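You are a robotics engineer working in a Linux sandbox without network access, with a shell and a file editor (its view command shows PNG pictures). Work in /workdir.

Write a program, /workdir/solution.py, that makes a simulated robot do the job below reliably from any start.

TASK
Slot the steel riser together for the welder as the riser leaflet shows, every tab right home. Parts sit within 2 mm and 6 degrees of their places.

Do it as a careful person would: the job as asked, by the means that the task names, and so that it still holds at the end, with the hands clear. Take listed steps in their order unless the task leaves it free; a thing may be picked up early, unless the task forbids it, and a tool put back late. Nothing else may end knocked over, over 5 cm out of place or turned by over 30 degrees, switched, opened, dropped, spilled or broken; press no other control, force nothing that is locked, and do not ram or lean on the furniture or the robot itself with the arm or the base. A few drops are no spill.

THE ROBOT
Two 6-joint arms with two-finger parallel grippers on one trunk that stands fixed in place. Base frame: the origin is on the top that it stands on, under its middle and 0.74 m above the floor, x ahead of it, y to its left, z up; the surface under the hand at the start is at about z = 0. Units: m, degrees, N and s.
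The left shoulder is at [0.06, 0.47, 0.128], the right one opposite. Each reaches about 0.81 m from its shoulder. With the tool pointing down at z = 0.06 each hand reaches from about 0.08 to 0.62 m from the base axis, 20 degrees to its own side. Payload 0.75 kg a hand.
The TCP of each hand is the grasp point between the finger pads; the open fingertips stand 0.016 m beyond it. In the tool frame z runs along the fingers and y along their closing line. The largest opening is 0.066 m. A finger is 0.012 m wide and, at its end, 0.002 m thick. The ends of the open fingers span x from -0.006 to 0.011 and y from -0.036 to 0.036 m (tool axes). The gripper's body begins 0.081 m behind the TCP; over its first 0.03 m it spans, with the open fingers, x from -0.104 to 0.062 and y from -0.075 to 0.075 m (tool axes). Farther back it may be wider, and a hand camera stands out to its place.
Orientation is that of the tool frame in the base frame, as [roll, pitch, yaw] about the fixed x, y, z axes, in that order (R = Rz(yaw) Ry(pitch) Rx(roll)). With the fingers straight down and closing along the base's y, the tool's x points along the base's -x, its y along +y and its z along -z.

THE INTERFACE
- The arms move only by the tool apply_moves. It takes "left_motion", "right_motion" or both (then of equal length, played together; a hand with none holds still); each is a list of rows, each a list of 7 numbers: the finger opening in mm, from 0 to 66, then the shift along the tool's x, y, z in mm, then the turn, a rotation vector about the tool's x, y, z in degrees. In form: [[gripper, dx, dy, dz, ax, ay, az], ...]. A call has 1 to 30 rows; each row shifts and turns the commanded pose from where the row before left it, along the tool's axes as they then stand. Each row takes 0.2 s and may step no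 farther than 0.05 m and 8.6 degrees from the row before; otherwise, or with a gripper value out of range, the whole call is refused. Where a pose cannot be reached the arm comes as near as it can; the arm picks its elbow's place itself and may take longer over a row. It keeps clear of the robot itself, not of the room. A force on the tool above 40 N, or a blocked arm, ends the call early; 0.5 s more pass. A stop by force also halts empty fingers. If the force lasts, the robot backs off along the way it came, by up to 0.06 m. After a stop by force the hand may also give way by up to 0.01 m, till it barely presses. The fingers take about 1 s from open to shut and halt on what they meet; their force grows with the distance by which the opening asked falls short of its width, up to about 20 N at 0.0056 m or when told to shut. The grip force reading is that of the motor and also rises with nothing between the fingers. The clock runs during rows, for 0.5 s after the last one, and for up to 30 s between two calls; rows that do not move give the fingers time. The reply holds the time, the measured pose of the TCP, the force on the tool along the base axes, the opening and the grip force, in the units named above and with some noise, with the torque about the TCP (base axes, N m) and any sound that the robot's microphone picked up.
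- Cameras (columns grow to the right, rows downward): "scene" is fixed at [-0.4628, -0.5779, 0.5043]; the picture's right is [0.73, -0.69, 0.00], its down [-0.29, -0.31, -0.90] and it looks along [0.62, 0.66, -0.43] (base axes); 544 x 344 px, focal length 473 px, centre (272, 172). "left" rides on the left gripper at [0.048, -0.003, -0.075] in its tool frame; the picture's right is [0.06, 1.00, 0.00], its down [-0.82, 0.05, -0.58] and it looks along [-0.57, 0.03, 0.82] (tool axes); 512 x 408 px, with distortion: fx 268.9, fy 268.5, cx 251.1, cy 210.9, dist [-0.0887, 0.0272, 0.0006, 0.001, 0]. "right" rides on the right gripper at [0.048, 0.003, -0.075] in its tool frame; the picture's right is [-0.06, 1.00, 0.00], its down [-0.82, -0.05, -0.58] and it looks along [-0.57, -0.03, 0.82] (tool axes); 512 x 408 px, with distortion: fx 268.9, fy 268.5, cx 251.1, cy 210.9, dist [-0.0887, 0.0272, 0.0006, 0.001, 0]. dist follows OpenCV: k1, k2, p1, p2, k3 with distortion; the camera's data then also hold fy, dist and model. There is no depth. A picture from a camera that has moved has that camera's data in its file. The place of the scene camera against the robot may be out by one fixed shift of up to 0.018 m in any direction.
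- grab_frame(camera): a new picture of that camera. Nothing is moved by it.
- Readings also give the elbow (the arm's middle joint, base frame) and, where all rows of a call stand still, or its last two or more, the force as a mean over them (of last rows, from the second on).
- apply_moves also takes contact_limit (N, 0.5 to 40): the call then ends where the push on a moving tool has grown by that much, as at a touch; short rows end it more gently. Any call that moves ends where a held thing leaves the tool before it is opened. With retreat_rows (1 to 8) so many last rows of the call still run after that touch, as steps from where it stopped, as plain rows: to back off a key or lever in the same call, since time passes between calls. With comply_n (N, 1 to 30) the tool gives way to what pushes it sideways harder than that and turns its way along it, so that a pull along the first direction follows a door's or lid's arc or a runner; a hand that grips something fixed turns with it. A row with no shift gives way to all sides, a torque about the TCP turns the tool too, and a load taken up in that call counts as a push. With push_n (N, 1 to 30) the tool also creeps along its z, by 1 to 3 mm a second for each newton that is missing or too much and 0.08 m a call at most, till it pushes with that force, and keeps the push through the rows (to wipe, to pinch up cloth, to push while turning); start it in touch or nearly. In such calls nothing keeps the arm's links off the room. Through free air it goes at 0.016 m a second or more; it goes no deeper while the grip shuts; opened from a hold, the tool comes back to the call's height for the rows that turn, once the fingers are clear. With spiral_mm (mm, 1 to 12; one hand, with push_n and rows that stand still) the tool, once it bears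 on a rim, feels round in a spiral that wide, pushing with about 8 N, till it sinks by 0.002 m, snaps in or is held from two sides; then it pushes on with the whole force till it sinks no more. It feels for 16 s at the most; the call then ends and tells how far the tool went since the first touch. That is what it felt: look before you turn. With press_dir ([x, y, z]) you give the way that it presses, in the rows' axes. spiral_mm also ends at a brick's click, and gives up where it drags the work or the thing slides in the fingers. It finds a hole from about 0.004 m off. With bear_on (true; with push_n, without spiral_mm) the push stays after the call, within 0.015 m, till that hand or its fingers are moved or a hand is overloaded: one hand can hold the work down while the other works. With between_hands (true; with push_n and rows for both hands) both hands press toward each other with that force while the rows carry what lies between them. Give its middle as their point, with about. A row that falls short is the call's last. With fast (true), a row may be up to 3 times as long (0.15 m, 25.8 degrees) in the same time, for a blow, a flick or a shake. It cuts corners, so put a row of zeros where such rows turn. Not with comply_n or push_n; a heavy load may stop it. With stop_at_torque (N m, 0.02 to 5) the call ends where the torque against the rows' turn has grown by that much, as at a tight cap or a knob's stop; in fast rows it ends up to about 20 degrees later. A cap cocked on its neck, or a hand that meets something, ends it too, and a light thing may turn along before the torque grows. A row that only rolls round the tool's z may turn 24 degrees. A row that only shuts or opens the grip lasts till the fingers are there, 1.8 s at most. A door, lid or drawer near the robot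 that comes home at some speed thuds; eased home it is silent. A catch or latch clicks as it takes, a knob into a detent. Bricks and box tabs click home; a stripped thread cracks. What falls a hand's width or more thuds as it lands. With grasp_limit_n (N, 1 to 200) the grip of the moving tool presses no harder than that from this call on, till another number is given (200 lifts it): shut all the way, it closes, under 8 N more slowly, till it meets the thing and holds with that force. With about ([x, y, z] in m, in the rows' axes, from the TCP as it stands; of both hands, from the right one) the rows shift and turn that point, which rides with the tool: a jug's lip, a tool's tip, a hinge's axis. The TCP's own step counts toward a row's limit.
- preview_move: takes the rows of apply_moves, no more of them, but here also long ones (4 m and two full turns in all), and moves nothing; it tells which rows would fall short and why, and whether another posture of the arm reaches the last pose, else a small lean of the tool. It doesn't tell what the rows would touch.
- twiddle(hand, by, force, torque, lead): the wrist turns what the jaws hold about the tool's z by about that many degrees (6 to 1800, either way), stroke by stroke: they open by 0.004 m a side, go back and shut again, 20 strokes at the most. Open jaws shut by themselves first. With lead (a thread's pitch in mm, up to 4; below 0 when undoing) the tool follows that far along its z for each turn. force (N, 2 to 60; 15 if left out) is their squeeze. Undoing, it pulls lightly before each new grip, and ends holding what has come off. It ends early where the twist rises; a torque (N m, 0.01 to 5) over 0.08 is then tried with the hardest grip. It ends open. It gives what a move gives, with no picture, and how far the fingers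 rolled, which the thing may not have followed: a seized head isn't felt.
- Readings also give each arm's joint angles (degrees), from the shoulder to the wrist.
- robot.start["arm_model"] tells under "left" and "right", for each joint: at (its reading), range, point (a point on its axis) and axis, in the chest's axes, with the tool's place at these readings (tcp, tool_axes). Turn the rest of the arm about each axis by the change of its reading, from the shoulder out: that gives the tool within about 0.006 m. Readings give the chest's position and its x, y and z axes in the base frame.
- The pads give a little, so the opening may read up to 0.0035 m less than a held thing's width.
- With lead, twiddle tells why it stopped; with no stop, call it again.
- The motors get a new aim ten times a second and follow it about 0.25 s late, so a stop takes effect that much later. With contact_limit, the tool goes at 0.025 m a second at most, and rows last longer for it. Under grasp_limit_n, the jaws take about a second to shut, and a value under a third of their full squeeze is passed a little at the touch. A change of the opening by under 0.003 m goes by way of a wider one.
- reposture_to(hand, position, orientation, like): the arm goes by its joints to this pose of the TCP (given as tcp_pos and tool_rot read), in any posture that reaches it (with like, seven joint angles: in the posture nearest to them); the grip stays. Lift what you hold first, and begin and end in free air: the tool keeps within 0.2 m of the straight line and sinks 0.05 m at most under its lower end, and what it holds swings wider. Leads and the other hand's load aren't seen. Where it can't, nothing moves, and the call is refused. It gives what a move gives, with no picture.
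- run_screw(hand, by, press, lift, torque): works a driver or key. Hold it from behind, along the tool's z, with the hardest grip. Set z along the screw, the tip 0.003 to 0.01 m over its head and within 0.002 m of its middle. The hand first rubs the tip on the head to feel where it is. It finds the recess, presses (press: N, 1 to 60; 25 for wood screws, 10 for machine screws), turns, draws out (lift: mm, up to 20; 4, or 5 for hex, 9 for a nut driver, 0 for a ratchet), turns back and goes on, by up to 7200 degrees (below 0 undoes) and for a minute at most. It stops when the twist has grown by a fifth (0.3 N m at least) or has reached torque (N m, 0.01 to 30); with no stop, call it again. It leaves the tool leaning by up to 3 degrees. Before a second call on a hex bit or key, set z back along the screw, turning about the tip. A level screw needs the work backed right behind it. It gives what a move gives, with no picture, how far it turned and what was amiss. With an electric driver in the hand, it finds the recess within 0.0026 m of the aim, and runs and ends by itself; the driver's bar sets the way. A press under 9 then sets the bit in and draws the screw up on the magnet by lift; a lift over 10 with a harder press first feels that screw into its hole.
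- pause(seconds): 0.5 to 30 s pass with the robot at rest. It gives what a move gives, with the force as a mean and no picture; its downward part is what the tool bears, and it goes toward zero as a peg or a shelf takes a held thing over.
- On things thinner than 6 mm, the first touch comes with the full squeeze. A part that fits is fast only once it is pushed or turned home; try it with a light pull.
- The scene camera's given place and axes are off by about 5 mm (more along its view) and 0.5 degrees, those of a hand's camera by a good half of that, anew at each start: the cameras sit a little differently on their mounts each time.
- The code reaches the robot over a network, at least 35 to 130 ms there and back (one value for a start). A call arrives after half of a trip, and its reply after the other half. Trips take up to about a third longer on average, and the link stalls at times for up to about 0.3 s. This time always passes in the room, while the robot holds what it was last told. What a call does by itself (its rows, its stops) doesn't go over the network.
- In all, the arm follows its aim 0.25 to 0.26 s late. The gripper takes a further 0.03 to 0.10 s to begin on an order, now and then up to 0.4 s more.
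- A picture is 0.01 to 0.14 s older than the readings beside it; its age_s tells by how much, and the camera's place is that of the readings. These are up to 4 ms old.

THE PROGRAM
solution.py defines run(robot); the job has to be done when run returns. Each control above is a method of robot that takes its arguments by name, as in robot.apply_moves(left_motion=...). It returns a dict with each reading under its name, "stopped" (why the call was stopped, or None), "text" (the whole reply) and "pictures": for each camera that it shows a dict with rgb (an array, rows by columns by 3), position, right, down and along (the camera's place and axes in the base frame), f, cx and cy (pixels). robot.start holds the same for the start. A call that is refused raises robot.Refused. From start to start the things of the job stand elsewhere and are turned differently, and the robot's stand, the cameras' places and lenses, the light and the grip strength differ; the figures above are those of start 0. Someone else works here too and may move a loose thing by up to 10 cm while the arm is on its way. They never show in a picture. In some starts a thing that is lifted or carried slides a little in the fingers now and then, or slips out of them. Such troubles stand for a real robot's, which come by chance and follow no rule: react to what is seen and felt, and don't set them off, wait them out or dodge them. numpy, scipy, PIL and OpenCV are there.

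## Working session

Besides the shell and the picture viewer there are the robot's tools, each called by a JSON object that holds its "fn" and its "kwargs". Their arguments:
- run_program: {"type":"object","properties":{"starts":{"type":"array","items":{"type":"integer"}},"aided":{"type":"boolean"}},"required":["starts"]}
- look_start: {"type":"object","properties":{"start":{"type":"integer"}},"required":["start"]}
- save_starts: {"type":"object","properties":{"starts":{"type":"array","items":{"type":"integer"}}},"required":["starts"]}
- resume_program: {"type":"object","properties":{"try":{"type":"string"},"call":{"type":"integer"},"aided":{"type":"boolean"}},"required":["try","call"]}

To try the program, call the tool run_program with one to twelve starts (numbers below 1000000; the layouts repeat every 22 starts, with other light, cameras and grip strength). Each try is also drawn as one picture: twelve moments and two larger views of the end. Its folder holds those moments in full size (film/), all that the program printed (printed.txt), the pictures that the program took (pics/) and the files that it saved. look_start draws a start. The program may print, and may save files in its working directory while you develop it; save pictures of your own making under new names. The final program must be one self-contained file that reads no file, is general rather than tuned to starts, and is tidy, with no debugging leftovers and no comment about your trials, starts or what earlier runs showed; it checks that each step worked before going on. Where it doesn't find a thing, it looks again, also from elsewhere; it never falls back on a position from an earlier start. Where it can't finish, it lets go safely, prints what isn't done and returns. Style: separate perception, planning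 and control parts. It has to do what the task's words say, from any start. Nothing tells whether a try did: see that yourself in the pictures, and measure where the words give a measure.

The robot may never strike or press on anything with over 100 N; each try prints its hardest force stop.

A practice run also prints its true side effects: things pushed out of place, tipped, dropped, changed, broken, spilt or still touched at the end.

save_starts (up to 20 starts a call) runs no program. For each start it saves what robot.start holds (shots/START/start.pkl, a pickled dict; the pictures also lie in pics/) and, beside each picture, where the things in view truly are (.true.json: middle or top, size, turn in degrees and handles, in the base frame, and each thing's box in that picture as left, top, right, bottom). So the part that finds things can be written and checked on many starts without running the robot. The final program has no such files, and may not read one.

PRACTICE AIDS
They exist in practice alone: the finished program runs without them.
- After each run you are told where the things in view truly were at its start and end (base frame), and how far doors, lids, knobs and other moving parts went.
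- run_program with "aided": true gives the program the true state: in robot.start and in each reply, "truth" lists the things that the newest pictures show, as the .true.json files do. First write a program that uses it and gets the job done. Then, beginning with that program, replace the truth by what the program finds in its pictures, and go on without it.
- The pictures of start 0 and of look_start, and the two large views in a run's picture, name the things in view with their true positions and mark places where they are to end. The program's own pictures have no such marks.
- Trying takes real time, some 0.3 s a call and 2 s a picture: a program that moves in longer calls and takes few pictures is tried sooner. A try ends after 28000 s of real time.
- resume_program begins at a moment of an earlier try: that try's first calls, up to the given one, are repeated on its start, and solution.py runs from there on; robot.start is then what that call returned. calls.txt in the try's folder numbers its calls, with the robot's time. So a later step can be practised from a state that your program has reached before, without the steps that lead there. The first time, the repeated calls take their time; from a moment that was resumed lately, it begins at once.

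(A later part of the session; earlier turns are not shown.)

```bash
cd /workdir && cat src/d_fitting.py src/e_kinematics.py
```

```text
# ======================================================================================
# Perception: laying the edges of known shapes on the edges in pictures.
# ======================================================================================


class Body:
    """Something with a pose, and with a shape if it can be seen."""

    def __init__(self, name, shape=None, at=None, halo=0.0):
        self.name, self.shape = name, shape
        self.halo = halo  # how much wider a berth it is given than other things
        self.pose = np.eye(4) if at is None else at

    def blocks(self, points, eye):
        back = inv(self.pose)
        return self.shape.blocks(apply(back, points), apply(back, eye))


class View:
    """A picture with its lens and the best known pose of its camera (x right, y down, z ahead)."""

    def __init__(self, picture):
        self.rgb = np.asarray(picture["rgb"])
        self.smooth = cv2.GaussianBlur(self.rgb.astype(np.float32), (0, 0), 0.6)
        self.focal = np.array([picture["f"], picture.get("fy", picture["f"])], float)
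        self.centre = np.array([picture["cx"], picture["cy"]], float)
        self.dist = np.array(picture.get("dist", np.zeros(5)), float)
        self.size = np.array(self.rgb.shape[1::-1])
        axes = np.stack([picture[name] for name in ("right", "down", "along")], 1)
        self.pose = pose(np.array(picture["position"]) * 1000, Rotation.from_matrix(axes).as_matrix())
        self.clear = np.ones(self.rgb.shape[:2], bool)
        self.screens, self.maps = [], {}

    @property
    def eye(self):
        return self.pose[:3, 3]

    def imagined(self, at):
        """The same camera in another pose, with nothing in front of it."""
        view = copy.copy(self)
        view.pose, view.screens = at, []
        return view

    def lens(self, x, y, z):
        z = np.maximum(z, 1.0)
        x, y = np.clip(x / z, -2, 2), np.clip(y / z, -2, 2)
        (k1, k2, p1, p2, k3), (fx, fy), (cx, cy) = self.dist.tolist(), self.focal.tolist(), self.centre.tolist()
        r2 = x * x + y * y
        gain = 1 + r2 * (k1 + r2 * (k2 + r2 * k3)) + 2 * p1 * y + 2 * p2 * x
        return (x * gain + p2 * r2) * fx + cx, (y * gain + p1 * r2) * fy + cy

    def pixels(self, local):
        return np.stack(self.lens(*np.moveaxis(local, -1, 0)), -1)

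    def project(self, points):
        return self.pixels(apply(inv(self.pose), points))

    def frames(self, points, border=4):
        """Which points lie within the picture's frame?"""
        local = apply(inv(self.pose), points)
        px = self.pixels(local)
        return (local[:, 2] > 20) & np.all((px > border) & (px < self.size - 1 - border), axis=1)

    def shows(self, points, border=4):
        """Which points lie in the picture and not behind a hand?"""
        shown = self.frames(points, border)
        for screen in self.screens:
            shown[shown] = ~screen.blocks(apply(inv(self.pose), points[shown]), np.zeros(3))
        return shown

    def screen_off(self, shape, at):
        """Take note of something in front of the camera, such as fingers."""
        self.screens.append(Body("screen", shape, inv(self.pose) @ at))

    def blank(self, shape, at):
        """Leave a shape's whole area out of searches."""
        clear, shares = self.clear.astype(np.uint8), np.linspace(0, 1, 12)[:, None, None, None]
        for hull in shape.hulls:
            local = apply(inv(self.pose) @ at, (shares * hull.faces + (1 - shares) * np.roll(hull.faces, 1, 1)).reshape(-1, 3))
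            local = local[(local[:, 2] > 5) & (np.abs(local[:, :2]).max(1) < 1.6 * local[:, 2])]
            if len(local) > 2:
                cv2.fillConvexPoly(clear, cv2.convexHull(np.round(self.pixels(local)).astype(np.int32)), 0)
        self.clear, self.maps = clear.astype(bool), {}

    def discount(self, bodies, scenery):
        """Leave the edges of known bodies out of searches."""
        clear = self.clear.astype(np.uint8)
        for body in bodies:
            points, along, _ = world_edges(self, [body], scenery, 5000)
            shown = self.frames(points, -10)
            ends = np.stack([self.project(points[shown] + reach * along[shown]) for reach in (-3, 3)], 1)
            cv2.polylines(clear, np.round(ends).astype(np.int32), False, 0, 4)
        self.clear, self.maps = clear.astype(bool), {}

    def colours(self, pixels):
        flat = np.asarray(pixels, np.float32).reshape(-1, pixels.shape[-2], 2)
        values = cv2.remap(self.smooth, flat, None, cv2.INTER_LINEAR, borderMode=cv2.BORDER_REPLICATE)
        return values.reshape(*pixels.shape[:-1], 3)

    def edge_maps(self, slack):
        """For eight directions, how much (in percent) each pixel speaks for an edge across it; with a blank border."""
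        if slack not in self.maps:
            gx, gy = (cv2.Sobel(self.smooth, -1, i, 1 - i) / 8 for i in (1, 0))
            xx, yy, xy = (gx * gx).mean(2), (gy * gy).mean(2), (gx * gy).mean(2)
            strength = edge_strength(np.sqrt(xx + yy), self.smooth.mean(2)) * self.clear
            bearing = np.arctan2(2 * xy, xx - yy) / 2
            disc = cv2.getStructuringElement(cv2.MORPH_ELLIPSE, (2 * int(slack / 2) + 1,) * 2)
            layers = [(strength * np.maximum(np.cos(2 * (bearing - k * np.pi / 8)), 0) ** 3).astype(np.float32) for k in range(8)]
            layers = np.stack([cv2.GaussianBlur(cv2.dilate(layer, disc), (0, 0), 0.4 * slack) for layer in layers])
            percent = np.round(100 * (layers - 0.5 * np.roll(layers, 4, 0) - 0.1) * self.clear)
            self.maps[slack] = np.pad(percent.astype(np.int8), ((0, 0), (1, 1), (1, 1)))
        return self.maps[slack]


def edge_strength(slope, brightness):
    """From 0 for grain to 1 for a plain edge."""
    ratio = (slope / (1.3 + 0.022 * brightness)) ** 2
    return ratio / (1 + ratio)


class Sighting:
    """The edges of one body that one view should show, and the picture edges near them."""

    STEP = 0.5

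    def __init__(self, view, body, others):
        self.view, self.body = view, body
        points, along, contour = body.shape.edges(apply(inv(body.pose), view.eye))
        world = apply(body.pose, points)
        keep = np.flatnonzero(view.shows(world))
        for other in [body] + [other for other in others if other is not body]:
            if len(keep):
                keep = keep[~other.blocks(world[keep], view.eye)]
        self.points, self.contour = points[keep], contour[keep]
        self.px = view.project(world[keep])
        run = view.project(apply(body.pose, self.points + along[keep])) - self.px
        self.run = unit(run)
        self.normal = self.run[:, ::-1] * (1, -1)
        self.weight = np.clip(np.linalg.norm(run, axis=1) / 1.2, 0, 1) * np.where(self.contour, 1.0, 0.7)
        pairs = KDTree(self.px).query_pairs(5, output_type="ndarray")
        i, j = np.concatenate([pairs, pairs[:, ::-1]]).T
        across, beyond = (np.abs(((self.px[j] - self.px[i]) * way[i]).sum(1)) for way in (self.normal, self.run))
        beside = (beyond < 3.5) & (across > 0.6) & (across < 3.5) & (np.abs((self.run[i] * self.run[j]).sum(1)) > 0.97)
        self.blurred = np.zeros(len(keep))  # how far off a parallel edge is that runs into this one
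        np.maximum.at(self.blurred, i[beside], across[beside])

    def __len__(self):
        return len(self.points)

    def measure(self, reach):
        """Find the strongest picture edges within reach (pixels) across each model edge."""
        offsets = np.arange(-reach - 1.5, reach + 1.6, self.STEP)
        lines = self.px[:, None, None] + offsets[:, None] * self.normal[:, None, None] + np.array([-1.2, 0, 1.2])[:, None, None] * self.run[:, None, None]
        profile = self.view.colours(lines).mean(1)
        slope = np.sqrt(((profile[:, 2:] - profile[:, :-2]) ** 2).mean(2)) / (2 * self.STEP)
        before, middle, after = slope[:, :-2], slope[:, 1:-1], slope[:, 2:]
        strength = edge_strength(middle, profile[:, 2:-2].mean(2)) * ((middle > before) & (middle >= after))
        place = offsets[2:-2] + self.STEP * np.clip((before - after) / np.minimum(2 * (before - 2 * middle + after), -1e-6), -0.5, 0.5)
        best = np.argsort(-strength, axis=1)[:, :4]
        self.found, self.strength = np.take_along_axis(place, best, 1), np.take_along_axis(strength, best, 1)

    def residuals(self, scale):
        """Distances to the likeliest picture edges, how well each is borne out, and the points in camera axes."""
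        local = apply(inv(self.view.pose) @ self.body.pose, self.points)
        errors = ((self.view.pixels(local) - self.px) * self.normal).sum(1)[:, None] - self.found
        likelihood = self.strength * np.exp(-0.5 * errors**2 / (scale**2 + (self.blurred[:, None] / 2) ** 2))
        support = likelihood.max(1)
        share = likelihood / np.maximum(likelihood.sum(1, keepdims=True), 1e-9)
        return (errors * share).sum(1), support, local

    def slopes(self, local):
        """How the residuals change with a twist of the camera and of the body."""
        scaled = self.normal * self.view.focal / local[:, 2:]
        gradient = np.hstack([scaled, -(scaled * local[:, :2]).sum(1, keepdims=True) / local[:, 2:]])
        turned = gradient @ (inv(self.view.pose) @ self.body.pose)[:3, :3]
        return -np.hstack([gradient, np.cross(local, gradient)]), np.hstack([turned, np.cross(self.points, turned)])

    def foreseen_doubt(self):
        """The covariance of the body's twist if the picture showed all of these edges."""
        slope = self.slopes(apply(inv(self.view.pose) @ self.body.pose, self.points))[1]
        slope *= (np.sqrt(self.weight) / np.hypot(Fit.EDGE_NOISE, self.blurred))[:, None]
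        return np.linalg.inv(slope.T @ slope + np.diag(spread(3, 3) ** -2))


class Fit:
    """Least squares over the poses of cameras and bodies, from picture edges and from what was known before."""

    EDGE_NOISE = 0.9

    def __init__(self, free, scenery=()):
        self.free, self.scenery = list(free), list(scenery)
        self.pairs, self.ties = [], []

    def look(self, view, bodies):
        self.pairs += [(view, body) for body in bodies]
        return self

    def tie(self, body, sigma, expected=None, to=None):
        """Hold a pose near what is expected (its present value by default), in the world or relative to another."""
        if expected is None:
            expected = body.pose.copy() if to is None else inv(to.pose) @ body.pose
        self.ties.append((body, to, expected, np.diag(1 / sigma) if sigma.ndim == 1 else np.linalg.cholesky(np.linalg.inv(sigma)).T))
        return self

    def add(self, residual, *terms):
        J = np.zeros((len(residual), 6 * len(self.free)))
        for owner, slope in terms:
            if owner in self.free:
                J[:, 6 * self.free.index(owner):][:, :6] += slope
        self.information += J.T @ J
        self.gradient += J.T @ residual

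    def solve(self, reaches=(5, 3, 2)):
        for reach in reaches:
            self.sightings = [s for s in (Sighting(view, body, self.scenery) for view, body in self.pairs) if len(s)]
            for sighting in self.sightings:
                sighting.measure(reach)
            for scale in np.geomspace(0.6 * reach, max(0.25 * reach, 0.7), 7):
                self.step(scale)
        self.covariance = np.linalg.inv(self.information)
        return self

    def step(self, scale):
        self.information, self.gradient = np.eye(6 * len(self.free)) * 1e-6, np.zeros(6 * len(self.free))
        for sighting in self.sightings:
            error, support, local = sighting.residuals(scale)
            noise = np.hypot(max(self.EDGE_NOISE, scale), sighting.blurred)
            weight = np.sqrt(support * sighting.weight) / noise
            of_camera, of_body = sighting.slopes(local)
            self.add(error * weight, (sighting.view, of_camera * weight[:, None]), (sighting.body, of_body * weight[:, None]))
        for body, to, expected, root in self.ties:
            relative = body.pose if to is None else inv(to.pose) @ body.pose
            off = inv(expected) @ relative
            slope = root @ np.block([[off[:3, :3], np.zeros((3, 3))], [np.zeros((3, 3)), np.eye(3)]])
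            self.add(root @ to_twist(off), (body, slope), (to, -slope @ adjoint(inv(relative))))
        for owner, twist in zip(self.free, -np.linalg.solve(self.information, self.gradient).reshape(-1, 6)):
            owner.pose = owner.pose @ from_twist(twist)

    def doubt(self, owner):
        k = 6 * self.free.index(owner)
        return self.covariance[k:k + 6, k:k + 6]

    def agreement(self, view=None, body=None):
        """The share of model edges borne out, and how many there are, for one view, one body or all."""
        chosen = [s for s in self.sightings if view in (None, s.view) and body in (None, s.body)]
        count = sum(s.weight.sum() for s in chosen)
        borne_out = sum((s.residuals(0.9)[1] * s.weight).sum() for s in chosen)
        return borne_out / max(count, 1.0), count


def scores(view, edges, poses, slack):
    """How well edges (points, directions, weights), moved by each of many poses, match a view; 0 if out of sight."""
    points, runs, weights = (np.asarray(column, np.float32) for column in edges)
    maps, result = view.edge_maps(slack), []
    for batch in np.array_split((inv(view.pose) @ poses).astype(np.float32), 1 + len(poses) * len(points) // 60000):
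        x, y, z = (batch[:, :3, :3] @ points.T + batch[:, :3, 3:]).transpose(1, 0, 2)
        dx, dy, dz = (batch[:, :3, :3] @ runs.T).transpose(1, 0, 2)
        layer = (np.arctan2(dy * z - y * dz, dx * z - x * dz) * (8 / np.pi) + 12.5).astype(int) % 8
        column, row = (np.clip(values + 1.5, 0, size + 1).astype(int) for values, size in zip(view.lens(x, y, z), view.size))
        result.append(maps[layer, row, column].astype(np.float32) @ weights)
    return np.concatenate(result) / max(weights.sum(), 1.0) / 100


def grid(*axes):
    """Poses for all combinations of (x, y, z, roll, pitch, yaw); each axis is 0 or (reach, step), in mm or degrees."""
    values = [np.arange(-round(a[0] / a[1]), round(a[0] / a[1]) + 1) * a[1] if a else [0.0] for a in axes]
    twists = np.stack(np.meshgrid(*values, indexing="ij"), -1).reshape(-1, 6)
    poses = np.tile(np.eye(4), (len(twists), 1, 1))
    poses[:, :3, 3] = twists[:, :3]
    poses[:, :3, :3] = Rotation.from_rotvec(twists[:, 3:] * DEG).as_matrix()
    return poses


def world_edges(view, bodies, scenery=(), most=200):
    """An even choice of the edges of some bodies that an eye can see, in the world: points, directions, weights."""
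    rows = []
    for body in bodies:
        points, along, contour = body.shape.edges(apply(inv(body.pose), view.eye))
        rows.append((apply(body.pose, points), along @ body.pose[:3, :3].T, np.where(contour, 1.0, 0.7)))
    points, along, weights = (np.concatenate(column) for column in zip(*rows))
    keep = thinned(np.arange(len(points)), 2 * most)
    for other in dict.fromkeys([*bodies, *scenery]):
        keep = keep[~other.blocks(points[keep], view.eye)]
    keep = thinned(keep, most)
    foreshortening = np.linalg.norm(np.cross(along[keep], unit(points[keep] - view.eye)), axis=1)
    return points[keep], along[keep], weights[keep] * foreshortening


def thinned(indices, most):
    return indices[np.linspace(0, len(indices) - 1, min(most, len(indices))).astype(int)]


def best_apart(poses, values, points, count, apart):
    """The best poses that place some points at least so many mm apart from one another."""
    order = np.argsort(-values)[:3000]
    placed = points @ poses[order, :3, :3].transpose(0, 2, 1) + poses[order, None, :3, 3]
    chosen, free = [], np.ones(len(order), bool)
    while free.any() and len(chosen) < count:
        k = free.argmax()
        chosen.append(poses[order[k]])
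        free &= np.linalg.norm(placed - placed[k], axis=2).mean(1) > apart
    return chosen


# ======================================================================================
# Perception of the arms themselves: where a hand truly is when its motors give a reading.
# ======================================================================================


class Chain:
    """The joints of one arm as its motors see them."""

    def __init__(self, model, chest):
        self.moving = [k for k, (low, high) in enumerate(model["range"]) if high > low]
        self.at = np.array(model["at"])[self.moving] * DEG
        self.limits = np.array(model["range"])[self.moving] * DEG
        self.points = np.array(model["point"])[self.moving] * 1000 + chest
        self.axes = unit(np.array(model["axis"])[self.moving])
        axes = Rotation.from_matrix(np.array(model["tool_axes"]).T).as_matrix()
        self.tool = pose(np.array(model["tcp"]) * 1000 + chest, axes)

    def layout(self, q):
        """The tool's pose, and a point on and the direction of each joint's axis."""
        T, points, axes = np.eye(4), [], []
        for point, axis, angle in zip(self.points, self.axes, q - self.at):
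            R = rotation_of(axis * angle)
            T = T @ pose(point - R @ point, R)
            points.append(apply(T, point))
            axes.append(T[:3, :3] @ axis)
        return T @ self.tool, np.array(points), np.array(axes)

    def forward(self, q):
        return self.layout(q)[0]

    def jacobian(self, q):
        tool, points, axes = self.layout(q)
        return tool, np.vstack([(np.cross(axes, tool[:3, 3] - points) @ tool[:3, :3]).T, (axes @ tool[:3, :3]).T])

    def inverse(self, T, seed):
        """Joint angles near the seed that give a pose, or None."""
        q = np.array(seed, float)
        for _ in range(40):
            tool, J = self.jacobian(q)
            step = np.linalg.lstsq(J, to_twist(inv(tool) @ T), rcond=None)[0]
            if np.abs(step).max() < 1e-5:
                return q + step
            q += step * min(1.0, 0.35 / np.abs(step).max())
        return None

    def posture(self, T):
        """The joint angles for a pose with the elbow up and the wrist unflipped, or None."""
        wrist = (T @ inv(self.tool) @ pose(self.points[4]))[:3, 3] - self.points[1]
        if np.linalg.norm(wrist) > np.linalg.norm(np.diff(self.points[[1, 2, 4]], axis=0), axis=1).sum() - 12:
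            return None
        seed = np.array([0, 10, 70, 0, 90, 0]) * DEG
        ahead = self.layout(seed)[1][4] - self.points[1]
        seed[0] = self.axes[0, 2] * wrap((np.arctan2(wrist[1], wrist[0]) - np.arctan2(ahead[1], ahead[0])) / DEG) * DEG
        tool, J = self.jacobian(seed)
        seed[5] = J[5, 5] * heading(inv(tool) @ T) * DEG
        q = self.inverse(T, seed)
        return None if q is None else wrap(q, 2 * np.pi)

    def allows(self, q, margin=2 * DEG):
        return q is not None and bool(np.all((q > self.limits[:, 0] + margin) & (q < self.limits[:, 1] - margin)))

    def gravity(self, q, load):
        """Rough torques (N m) of the links' weight and a load (kg) about the joints."""
        tool, points, axes = self.layout(q)
        centres = np.array([(points[1] + points[2]) / 2, (points[2] + points[4]) / 2, apply(tool, (5, 0, -110)), tool[:3, 3]])
        masses = np.array([0.8, 0.7, 0.9, load]) * (np.array([1, 2, 5, 5]) >= np.arange(6)[:, None])
        return 9.81e-3 * np.einsum("jm,jmk,jk->j", masses, np.cross(centres - points[:, None], -UP), axes)


class ArmModel:
    """A chain with its errors: joint zeros, sag under weight, the foot's place and the camera's seat."""

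    SIGMA = np.concatenate([np.full(6, 3 * DEG), np.array([0.01, 0.1, 0.15, 0.5, 0.3, 0.01]) * DEG, [2.0, 2.0, 1.0], spread((2, 2, 4.5), 0.3)])

    def __init__(self, chain, mount):
        self.chain, self.mount = chain, mount
        self.errors = np.zeros(len(self.SIGMA))

    @property
    def seat(self):
        """The camera's pose in the tool frame."""
        return self.mount @ from_twist(self.errors[15:])

    def bend(self, q, load):
        return self.errors[:6] + self.errors[6:12] * self.chain.gravity(q, load)

    def tool(self, q, load=0.0):
        return pose(self.errors[12:15]) @ self.chain.forward(q + self.bend(q, load))

    def camera(self, q, load=0.0):
        """The camera's pose and how its twist changes with the errors."""
        tool, J = self.chain.jacobian(q + self.bend(q, load))
        camera = pose(self.errors[12:15]) @ tool @ self.seat
        J = adjoint(inv(self.seat)) @ J
        return camera, np.hstack([J, J * self.chain.gravity(q, load), np.vstack([camera[:3, :3].T, np.zeros((3, 3))]), np.eye(6)])

    def reading_for(self, tool, seed=None, load=0.0):
        """The joint readings at which the tool truly has a pose, or None if it is out of reach."""
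        tool = pose(-self.errors[12:15]) @ tool
        q = self.chain.posture(tool) if seed is None else self.chain.inverse(tool, seed)
        if q is not None:
            q = q - self.bend(q - self.errors[:6], load)
        return q if self.chain.allows(q) else None


class Calibration:
    """Fits both arms' errors and the sole plate's place to camera poses measured against that plate."""

    def __init__(self, models):
        self.models, self.records = models, []

    def add(self, model, q, seen, doubt):
        root = np.linalg.cholesky(np.linalg.inv(doubt + np.diag(spread(0.25, 0.06) ** 2))).T
        self.records.append((model, q, seen, root))

    def solve(self, sole):
        size = len(ArmModel.SIGMA)
        for _ in range(6):
            prior = 1 / np.concatenate([ArmModel.SIGMA] * len(self.models) + [[1e3, 1e3, 10]])
            rows, residuals = [np.diag(prior)], [prior * np.concatenate([m.errors for m in self.models] + [np.zeros(3)])]
            for model, q, seen, root in self.records:
                camera, slope = model.camera(q)
                J = np.zeros((6, len(prior)))
                J[:, size * self.models.index(model):][:, :size] = slope
                J[:, -3:] = -adjoint(inv(seen))[:, [0, 1, 5]]
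                residual = root @ to_twist(inv(sole.pose @ seen) @ camera)
                trust = (1 + residual @ residual / 40) ** -0.5
                rows.append(trust * root @ J)
                residuals.append(trust * residual)
            step = -np.linalg.lstsq(np.vstack(rows) / prior, np.concatenate(residuals), rcond=None)[0] / prior
            for k, model in enumerate(self.models):
                model.errors += step[size * k:][:size]
            sole.pose = sole.pose @ shift(*step[-3:-1]) @ turn("z", step[-1] / DEG)
```

```bash
cd /workdir && cat src/f_bench.py
```

```text
# ======================================================================================
# Perception of the bench: what stands where.
# ======================================================================================

WORK_AREA = np.array([(-90.0, -440.0), (440.0, 440.0)])
ON_LEVEL = spread((8, 8, 1.0), (0.4, 0.4, 5))
STANDING = spread((3, 3, 1.0), (1, 1, 10))
AT_REST = spread((0.5, 0.5, 0.25), (0.7, 0.5, 0.8))
SET_DOWN = spread(2.0, 3.0)
IN_FINGERS = spread((2, 0.3, 2), (0.6, 3, 0.6))
FALLEN = spread(5.0, 8.0)
CAMERA_DOUBT = spread(1.5, 0.3)

TABLE = Body("table")
FIXTURES = Body("robot", Shape(
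    rod((0, 0, 0), (0, 0, 38), 49), rod((0, 0, 38), (0, 0, 68), 42), rod((0, 0, 60), (-8, 0, 95), 30), rod((0, 0, 70), (-140, 0, 520), 20),
    *(rod((60, y, 0), (60, y, height), radius) for y in (-470, 470) for height, radius in ((20, 105), (85, 65), (160, 40)))))


class Part(Body):
    """A part of the kit: loose, in a rack, or on the work."""

    def __init__(self, kind, at, base=None):
        super().__init__(kind.name, kind.shape, at)
        self.kind = kind
        self.base = base  # the rack or sole plate that holds it
        self.seat = None  # the seat in which it was seen to be home

    @property
    def middle(self):
        return apply(self.pose, self.kind.middle)


def set_poses(things, poses):
    for thing, at in zip(things, poses):
        thing.pose = at


def nearest(point, others):
    """Which of some points, seen from above, is so close to this one that both must be the same thing?"""
    distances = [np.linalg.norm((point - other)[:2]) for other in others]
    return int(np.argmin(distances)) if min(distances, default=np.inf) < 18 else None


def spots(step, centre=None, reach=0.0):
    """A grid of places on the bench top: all of the work area, or round a centre."""
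    low, high = WORK_AREA if centre is None else (centre[:2] - reach, centre[:2] + reach)
    return np.stack(np.meshgrid(*(np.arange(a, b + step / 2, step) for a, b in zip(low, high)), [0.0]), -1).reshape(-1, 3)


def relief(bodies):
    """A function that tells how high some bodies reach over any points."""
    corner, cell = WORK_AREA[0] - 200, 2.0
    heights = np.zeros(((WORK_AREA[1] + 200 - corner)[::-1] / cell).astype(int), np.float32)
    for corners in sorted((apply(body.pose, hull.corners) for body in bodies for hull in body.shape.hulls), key=lambda c: c[:, 2].max()):
        cv2.fillConvexPoly(heights, cv2.convexHull(np.round((corners[:, :2] - corner) / cell).astype(np.int32)), float(corners[:, 2].max()))

    def over(points):
        column, row = np.moveaxis(np.clip((points[..., :2] - corner) / cell + 0.5, 0, np.array(heights.shape[::-1]) - 1).astype(int), -1, 0)
        return heights[row, column]

    return over


def sweep(views, shape, places, postures, slack, count, lifts=0.0, apart=None):
    """The likeliest poses of a shape that is set down at any of some places in any of some postures.

    It may be lifted by a height for each posture and place.
    """
    size = np.linalg.norm(np.subtract(*shape.bounds))
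    offsets = np.broadcast_to(places + np.multiply.outer(lifts, UP), (len(postures), len(places), 3))
    values, cover = np.zeros(offsets.shape[:2]), np.full(len(places), 0.5)
    for view in views:
        shown = np.flatnonzero(view.shows(places, -size / 4) if size < 100 else view.frames(places, -size / 4))
        cover[shown] += size < 100
        tiles = np.unique(np.floor(places[shown, :2] / max(90, size)), axis=0, return_inverse=True)[1].ravel()
        for members in (shown[tiles == tile] for tile in np.unique(tiles)):
            centre = places[members].mean(0)
            moves = np.tile(np.eye(4), (len(members), 1, 1))
            for k, posture in enumerate(postures):
                moves[:, :3, 3] = offsets[k, members] - centre
                edges = world_edges(view, [Body("", shape, pose(centre) @ posture)], most=int(np.clip(size / 2, 40, 110)))
                values[k, members] += scores(view, edges, moves, slack)
    values /= np.sqrt(cover)
    best = np.unravel_index(np.argsort(-values, None)[:3000], values.shape)
    poses = np.array(postures)[best[0]]
    poses[:, :3, 3] += offsets[best]
    return best_apart(poses, values[best], box_corners(*np.transpose(shape.bounds)), count, apart or max(size / 4, 24))


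def level_doubt(body, sigma):
    """The covariance of a body's twist, given standard deviations along the axes of the bench."""
    return about(pose(rotation=body.pose[:3, :3].T), sigma)


def snap(views, bodies, moves, slack, scenery=(), reluctance=0.0):
    """Move some bodies together by whichever of many moves (world poses) matches the views best."""
    corners = apply(bodies[0].pose, box_corners(*np.transpose(bodies[0].shape.bounds)))
    travel = np.linalg.norm(corners @ moves[:, :3, :3].transpose(0, 2, 1) + moves[:, None, :3, 3] - corners, axis=2).mean(1)
    values = sum(scores(view, world_edges(view, bodies, scenery), moves, slack) for view in views) - reluctance * travel
    best = moves[np.argmax(values)]
    for body in bodies:
        body.pose = best @ body.pose


def moves_about(frame, *axes):
    return frame @ grid(*axes) @ inv(frame)


def line_up(view, bodies, scenery, reach):
    """Shift a view by up to some mm so that it roughly matches known bodies."""
    centre = pose(bodies[0].pose[:3, 3], view.pose[:3, :3])
    step = np.clip(np.linalg.norm(centre[:3, 3] - view.eye) / 80, 1.5, 3)
    moves = moves_about(centre, (reach, step), (reach, step), (min(reach, 12), 3 * step), 0, 0, (min(reach / 5, 6), step))
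    view.pose = inv(moves[scores(view, world_edges(view, bodies, scenery), moves, 5).argmax()]) @ view.pose


def register(view, bodies, scenery, reach):
    """Find a view's pose against known bodies, from up to some mm off."""
    expected = view.pose.copy()
    line_up(view, bodies, scenery, reach)
    return Fit([view], scenery).look(view, bodies).tie(view, spread(reach, reach / 4), expected).solve((8, 5, 3, 2, 2))


class Bench:
    """All that is known to be on the bench."""

    def __init__(self):
        self.sole = self.leaflet = None
        self.racks, self.parts = {}, []
        self.astray = []  # racks or the work that have been moved
        self.leads = []  # where things were last seen that have not yet been looked for there
        self.searches = 0  # how many there have been since a thing was last lost

    def bodies(self):
        return [body for body in (self.sole, self.leaflet, *self.racks.values(), *self.parts) if body is not None]

    def group(self, base):
        return [base] + [part for part in self.parts if part.base is base]

    def find_sole(self, view):
        """Look for the sole plate in a view whose pose may be some degrees out."""
        best, turns = (0.45, None), [shift(0, 0, SOLE_TOP) @ turn("z", yaw) for yaw in range(0, 180, 7)]
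        believed = view.pose.copy()
        for at in sweep([view], SOLE, spots(9), turns, 8, 5):
            sole, view.pose = Body("sole plate", SOLE, at), believed
            share, count = register(view, [sole], [], 15).agreement()
            if count > 120 and share > best[0]:
                best = share, believed @ inv(view.pose) @ at
        view.pose = believed
        if best[1] is not None:
            self.sole = Body("sole plate", SOLE, shift(*best[1][:2, 3], SOLE_TOP) @ turn("z", heading(best[1])))
        return self.sole is not None

    def settle_on(self, views, body, scenery=None, sigma=ON_LEVEL):
        """Fit a body that rests on a level; how far the views bear it out, and with how many edges."""
        fit = Fit([body], self.bodies() if scenery is None else scenery).tie(body, level_doubt(body, sigma))
        for view in views:
            fit.look(view, [body])
        return fit.solve((5, 3, 2)).agreement()

    def find_leaflet(self, views):
        for at in sweep(views, LEAFLET, spots(12), [turn("z", yaw) for yaw in range(-150, -25, 5)], 7, 2):
            leaflet = Body("leaflet", LEAFLET, at)
            snap(views, [leaflet], moves_about(at, (12, 3), (9, 3), 0, 0, 0, (6, 1.5)), 3, self.bodies())
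            share, count = self.settle_on(views, leaflet)
            if share > 0.55 and count > 90:
                self.leaflet = leaflet
                return

    def locate(self, base, views, places):
        """Look for a rack or the work with all that it holds, view by view till a match is plain; whether it was found.

        Each match is checked in all views, both loaded and as if bare.
        """
        group, best = self.group(base), (0.0, None)
        loaded = Shape(*(Shape(body.shape, frame=inv(base.pose) @ body.pose) for body in group))
        scenery = [body for body in self.bodies() if body not in group]
        postures = [shift(0, 0, base.pose[2, 3]) @ turn("z", yaw) for yaw in range(0, 360, 8)]
        for view in itertools.takewhile(lambda _: best[0] < 1.35, views):
            for at in [base.pose, *sweep([view], loaded, places, postures, 7, 3)]:
                body = Body(base.name, loaded, at)
                snap([view], [body], moves_about(at, (9, 3), (9, 3), 0, 0, 0, (6, 1.5)), 3)
                if self.settle_on([view], body, scenery)[0] > 0.45:
                    share, count = self.settle_on(views, body, scenery)
                    bare = self.settle_on(views, Body(base.name, base.shape, body.pose), [*scenery, body])[0]
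                    if max(share, bare) > 0.56 and count > 400 and share + bare > best[0]:
                        best = share + bare, body.pose @ inv(base.pose)
        for body in group if best[1] is not None else ():
            body.pose = best[1] @ body.pose
        return best[1] is not None

    def find_rack(self, name, views):
        shape, contents = RACKS[name]
        rack, known = Body(name, shape), self.parts
        self.parts = known + [Part(kind, place, rack) for kind, place in contents]
        if self.locate(rack, views, spots(10)):
            self.racks[name] = rack
        else:
            self.parts = known

    def levels(self, places):
        """The places, each raised to the top of the rack or plate under it."""
        return places + np.outer(relief([self.sole, *self.racks.values()])(places), UP)

    def guess(self, kind, postures, views, spot):
        """The best fit of a round part near a spot, and how far the views bear it out."""
        views = [view for view in views if view.shows(spot[None], -10)[0]]
        at = sweep(views, kind.shape, self.levels(spots(3, spot, 15)), postures, 3, 1)[0]
        part = Part(kind, at)
        snap(views, [part], moves_about(pose(at[:3, 3]), (3, 1), (3, 1), 0, 0, 0, (10, 10) if len(postures) > 1 else 0), 2)
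        share, count = self.settle_on(views, part, sigma=STANDING)
        return share * min(count / 80, 1) - 0.01 * abs(part.pose[2, 3] - at[2, 3]), part

    def find_round_parts(self, views, wanted, places):
        """Look for some loose round parts, standing, lying or upended."""
        known, sites, guesses, things = [part.middle for part in self.parts if part.kind.round or part.seat is None], [], [], []
        for kind in dict.fromkeys(wanted):
            for at in sweep(views, kind.shape, self.levels(places), kind.postures(0), 3, 7):
                if nearest(at[:3, 3], known + sites) is None:
                    sites.append(at[:3, 3])
        for site in sites:
            here = [self.guess(kind, kind.postures(0), views, site) for kind in ROUND_KINDS]
            if 0.3 < max(share for share, _ in here) < 0.65:
                here += [self.guess(kind, kind.postures(roll), views, site) for kind in ROUND_KINDS for roll in kind.rolls]
            guesses += [(share, part) for share, part in here if share > 0.53 and nearest(part.middle, known) is None]
        for share, part in sorted(guesses, key=lambda guess: -guess[0]):
            k = nearest(part.middle, [middle for middle, _, _ in things])
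            if k is None:
                things.append((part.middle, share, {part.kind: (share, part)}))
            elif share > things[k][1] - 0.06:
                things[k][2].setdefault(part.kind, (share, part))
        table = np.array([[fits.get(kind, (0,))[0] for kind in wanted] for _, _, fits in things]).reshape(len(things), len(wanted))
        self.parts += [things[i][2][wanted[j]][1] for i, j in zip(*linear_sum_assignment(table, maximize=True)) if table[i, j]]

    def find_fallen(self, kind, views, starts):
        """Fit a part from each of some poses, and keep the fit that explains most."""
        best = 0.0, None
        for at in starts:
            part = Part(kind, at)
            snap(views, [part], moves_about(pose(part.middle), (6, 2), (6, 2), (4, 4), 0, 0, (6, 3)), 3, self.bodies())
            share, count = self.settle_on(views, part, sigma=FALLEN)
            merit = np.mean([scores(view, world_edges(view, [part], self.bodies()), np.eye(4)[None], 2)[0] for view in views])
            if share > 0.55 and count > 80 and merit > best[0]:
                best = merit, part
        if best[1] is not None:
            self.parts.append(best[1])

    def tumbles(self, kind, views, places):
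        """The likeliest poses of a flat part that lies or leans on whatever is at some places."""
        postures, heights = [at for roll in kind.rolls for at in kind.postures(roll, 9)], relief(self.bodies())
        feet = [apply(at, kind.skin[thinned(np.arange(len(kind.skin)), 120)]) for at in postures]
        lifts = np.array([np.maximum(heights(places[:, None] + points) - points[:, 2], 0).max(1) for points in feet])
        return sweep(views, kind.shape, places, postures, 6, 10, lifts, 14)

    def take_stock(self, views, centre=None):
        """Look in some views, near a centre or all over the bench, for whatever is missing or has gone astray."""
        self.review([self.sole, *self.racks.values()], views, 0.3)
        for base in list(self.astray):
            if self.locate(base, views, spots(10, centre, 130)):
                self.astray.remove(base)
        self.review([part for part in self.parts if part.base is None], views, 0.4)
        self.review([part for part in self.parts if part.seat is None and part.base not in (None, *self.astray)], views, 0.3)
        for name in [name for name in RACKS if name not in self.racks]:
            self.find_rack(name, views)
        if self.leaflet is None:
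            self.find_leaflet(views)
        for view in views:
            view.discount(self.bodies(), self.bodies())
            for body in filter(None, (FIXTURES, self.leaflet)):
                view.blank(body.shape, body.pose)
        if any(kind.round for kind in self.missing()):
            self.find_round_parts(views, [kind for kind in self.missing() if kind.round], spots(3, centre, 130))
        for kind in self.missing() if len(self.racks) == len(RACKS) else ():
            slots = [rack.pose @ slot for rack, slot in self.empty_slots(kind)] + [self.sole.pose @ seat for seat in self.empty_seats(kind)]
            self.find_fallen(kind, views, slots + ([] if kind.round else self.tumbles(kind, views, spots(6, centre, 110))))
        for part in self.parts:
            if part.base is None and self.over(part, self.sole):
                part.base = self.sole
                part.seat = next((seat for seat in self.empty_seats(part.kind) if self.is_home(part, self.sole, seat)), None)

    def check(self, body, views, sigma):
        """A body fitted afresh where it is thought to be, how far some views bear that out, and with how many edges."""
        trial = copy.copy(body)
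        return trial, *self.settle_on(views, trial, [other for other in self.bodies() if other is not body], sigma)

    def review(self, bodies, views, least):
        """Count as lost those of some bodies that the views show well and do not bear out."""
        for body in bodies:
            _, share, count = self.check(body, views, STANDING)
            if count > 100 and share < least and body not in self.astray:
                self.lose(body)

    def lose(self, body):
        """Take note that a thing is not where it was thought to be; for a part, that casts doubt on its rack."""
        self.leads.append(apply(body.pose, np.mean(body.shape.bounds, 0)))
        self.searches = 0
        if body in self.parts:
            self.parts.remove(body)
            body = body.base if body.base in self.racks.values() else None
        if body not in (None, *self.astray):
            self.astray.append(body)

    def missing(self):
        """The kinds of the parts that have not been found."""
        return [kind for kind in LEAFLET_ORDER for _ in kind.seats[sum(part.kind is kind for part in self.parts):]]

    def complete(self):
        return self.leaflet is not None and not self.astray and not self.missing()

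    def examine(self, views, base, part, pads=None, hints=()):
        """Refit a rack, the work or a lone part with all that it holds, and the views of it.

        If pads is given (their frame, in the part's), the part is in the fingers of the hand that took the first view.
        With hints, it has just been let go near one of these poses. Gives how far the views bear out the base and the part.
        """
        loose = part if pads is not None or hints else None
        group, scenery = [body for body in self.group(base) if body is not loose], [FIXTURES, *self.bodies()]
        believed = [view.pose for view in views]
        for view in views:
            line_up(view, group, scenery, 6)
        things, outcomes = [*views, *group] + [loose] * (loose is not None), []
        lined_up = [thing.pose for thing in things]
        if loose is None:
            starts = [lined_up, believed + lined_up[len(views):]]
        else:
            starts = [[eye, *lined_up[1:-1], at] for eye, at in self.hunches(views, believed[0], loose, pads, hints)]
        for start in starts:
            set_poses(things, start)
            fit = self.refit(views, believed, group, loose, pads)
            borne_out = [[share * min(count / 25, 1) for share, count in (fit.agreement(view, body) for view in views)] for body in (base, part)]
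            share, count = fit.agreement(body=part)
            merit = np.mean(borne_out[1]) + sum(fit.agreement(view)[0] for view in views) / 2 + share / 2
            merit -= 0.015 * gap(views[0].pose, believed[0])[0] + 0.02 * len(outcomes)
            outcomes.append((merit, (max(borne_out[0]), share * min(count / 25, 1)), [thing.pose for thing in things]))
        _, shares, poses = max(outcomes, key=lambda outcome: outcome[0])
        set_poses(things, poses)
        return shares

    def hunches(self, views, believed, loose, pads, hints):
        """Pairs of poses of the first camera and the loose part from which a fit is worth starting, likeliest first."""
        scenery, eye, at = [FIXTURES, *self.bodies()], views[0].pose, loose.pose

        def snapped(start, frame, *moves):
            part = Part(loose.kind, start)
            snap(views[-1:], [part], moves_about(start @ frame, *moves), 2, [body for body in scenery if body is not loose], 0.002)
            return part.pose

        if pads is None:
            pairs = [(eye, guess) for guess in (at, *hints, snapped(at, np.eye(4), (3, 1), (3, 1), (9, 1), 0, (9, 3), 0))]
        else:
            carried = snapped(at, np.eye(4), (5, 1), (5, 1), (7, 1), 0, 0, 0)
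            pairs = [(believed, at), (eye, eye @ inv(believed) @ at), (carried @ inv(at) @ believed, carried)]
            pairs += [(believed, guess) for guess in (*hints, snapped(at, pads, (8, 1), 0, (12, 1), 0, (30, 2), 0))]
        corners, chosen = box_corners(*np.transpose(loose.shape.bounds)), []
        for pair in pairs:
            if all(max(np.linalg.norm(apply(a, corners) - apply(b, corners), axis=1).max() for a, b in zip(pair, other)) > 1.5 for other in chosen):
                chosen.append(pair)
        return chosen

    def refit(self, views, believed, group, loose, pads):
        base, shown = group[0], group + [loose] * (loose is not None)
        fit = Fit([*views, *shown], [FIXTURES, *self.bodies()])
        fit.tie(base, level_doubt(base, STANDING if isinstance(base, Part) else spread((2, 2, 0.5), (0.15, 0.15, 1))))
        for part in group[1:]:
            fit.tie(part, AT_REST, to=base)
        for view, at in zip(views, believed):
            fit.look(view, shown).tie(view, CAMERA_DOUBT, at)
        if pads is not None:
            fit.tie(loose, about(pads, IN_FINGERS), to=views[0])
        elif loose is not None:
            fit.tie(loose, SET_DOWN, to=base)
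        return fit.solve()

    def amiss(self, views):
        """The parts of the work that some views plainly show to be gone or not home."""
        self.examine(views, self.sole, self.sole)
        found = []
        for part in self.group(self.sole)[1:]:
            trial, share, count = self.check(part, views, spread((0.5, 0.5, 2), 1))
            if count > 60 and (share < 0.35 or self.off_seat(trial, self.sole, part.seat)[1] > 2.5):
                found.append(part)
        return found

    def next_kind(self):
        return next((kind for kind in LEAFLET_ORDER if self.empty_seats(kind)), None)

    def spare(self, kind):
        return [part for part in self.parts if part.kind is kind and part.seat is None]

    def empty_seats(self, kind):
        return [seat for seat in kind.seats if not any(part.seat is seat for part in self.parts)]

    def empty_slots(self, kind):
        """The free places for a kind in the racks."""
        slots = [(rack, slot) for name, rack in self.racks.items() for one, slot in RACKS[name][1] if one is kind]
        taken = [part.pose[:3, 3] for part in self.parts if part.base is not None or part.pose[2, 3] < 25]
        return [(rack, slot) for rack, slot in slots if nearest((rack.pose @ slot)[:3, 3], taken) is None]

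    @staticmethod
    def over(part, base):
        low, high = base.shape.bounds
        return bool(np.all(np.abs(apply(inv(base.pose), part.middle) - (low + high) / 2)[:2] < (high - low)[:2] / 2))

    def place_of(self, kind, base, seat):
        """Where a seat is, leaning toward the parts that locate it as they truly sit."""
        below = [part for part in self.parts if part.kind is kind.rests_on and part.seat is not None and part.base is base]
        if not below:
            return base.pose @ seat
        poses = [inv(self.sole.pose) @ part.pose for part in below]
        x, y = np.mean([at[:2, 3] - part.seat[:2, 3] for at, part in zip(poses, below)], axis=0)
        yaw = 0 if kind.round else np.mean([wrap(heading(at) - heading(part.seat), 180) for at, part in zip(poses, below)])
        return self.sole.pose @ shift(0.75 * x, 0.75 * y) @ turn("z", 0.75 * yaw) @ seat

    @staticmethod
    def off_seat(part, base, seat):
        """How far a part is from a seat: sideways and upward (mm), and in angle (degrees)."""
        off = inv(base.pose @ seat) @ part.pose
        angle = lean(off) if part.kind.round else min(gap(off, turn("z", yaw))[1] for yaw in part.kind.turns)
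        return np.hypot(off[0, 3], off[1, 3]), off[2, 3], angle

    def is_home(self, part, base, seat):
        aside, above, angle = self.off_seat(part, base, seat)
        return aside < (2.5 if base is self.sole else 6) and abs(above) < 1.9 and angle < 4.5
```

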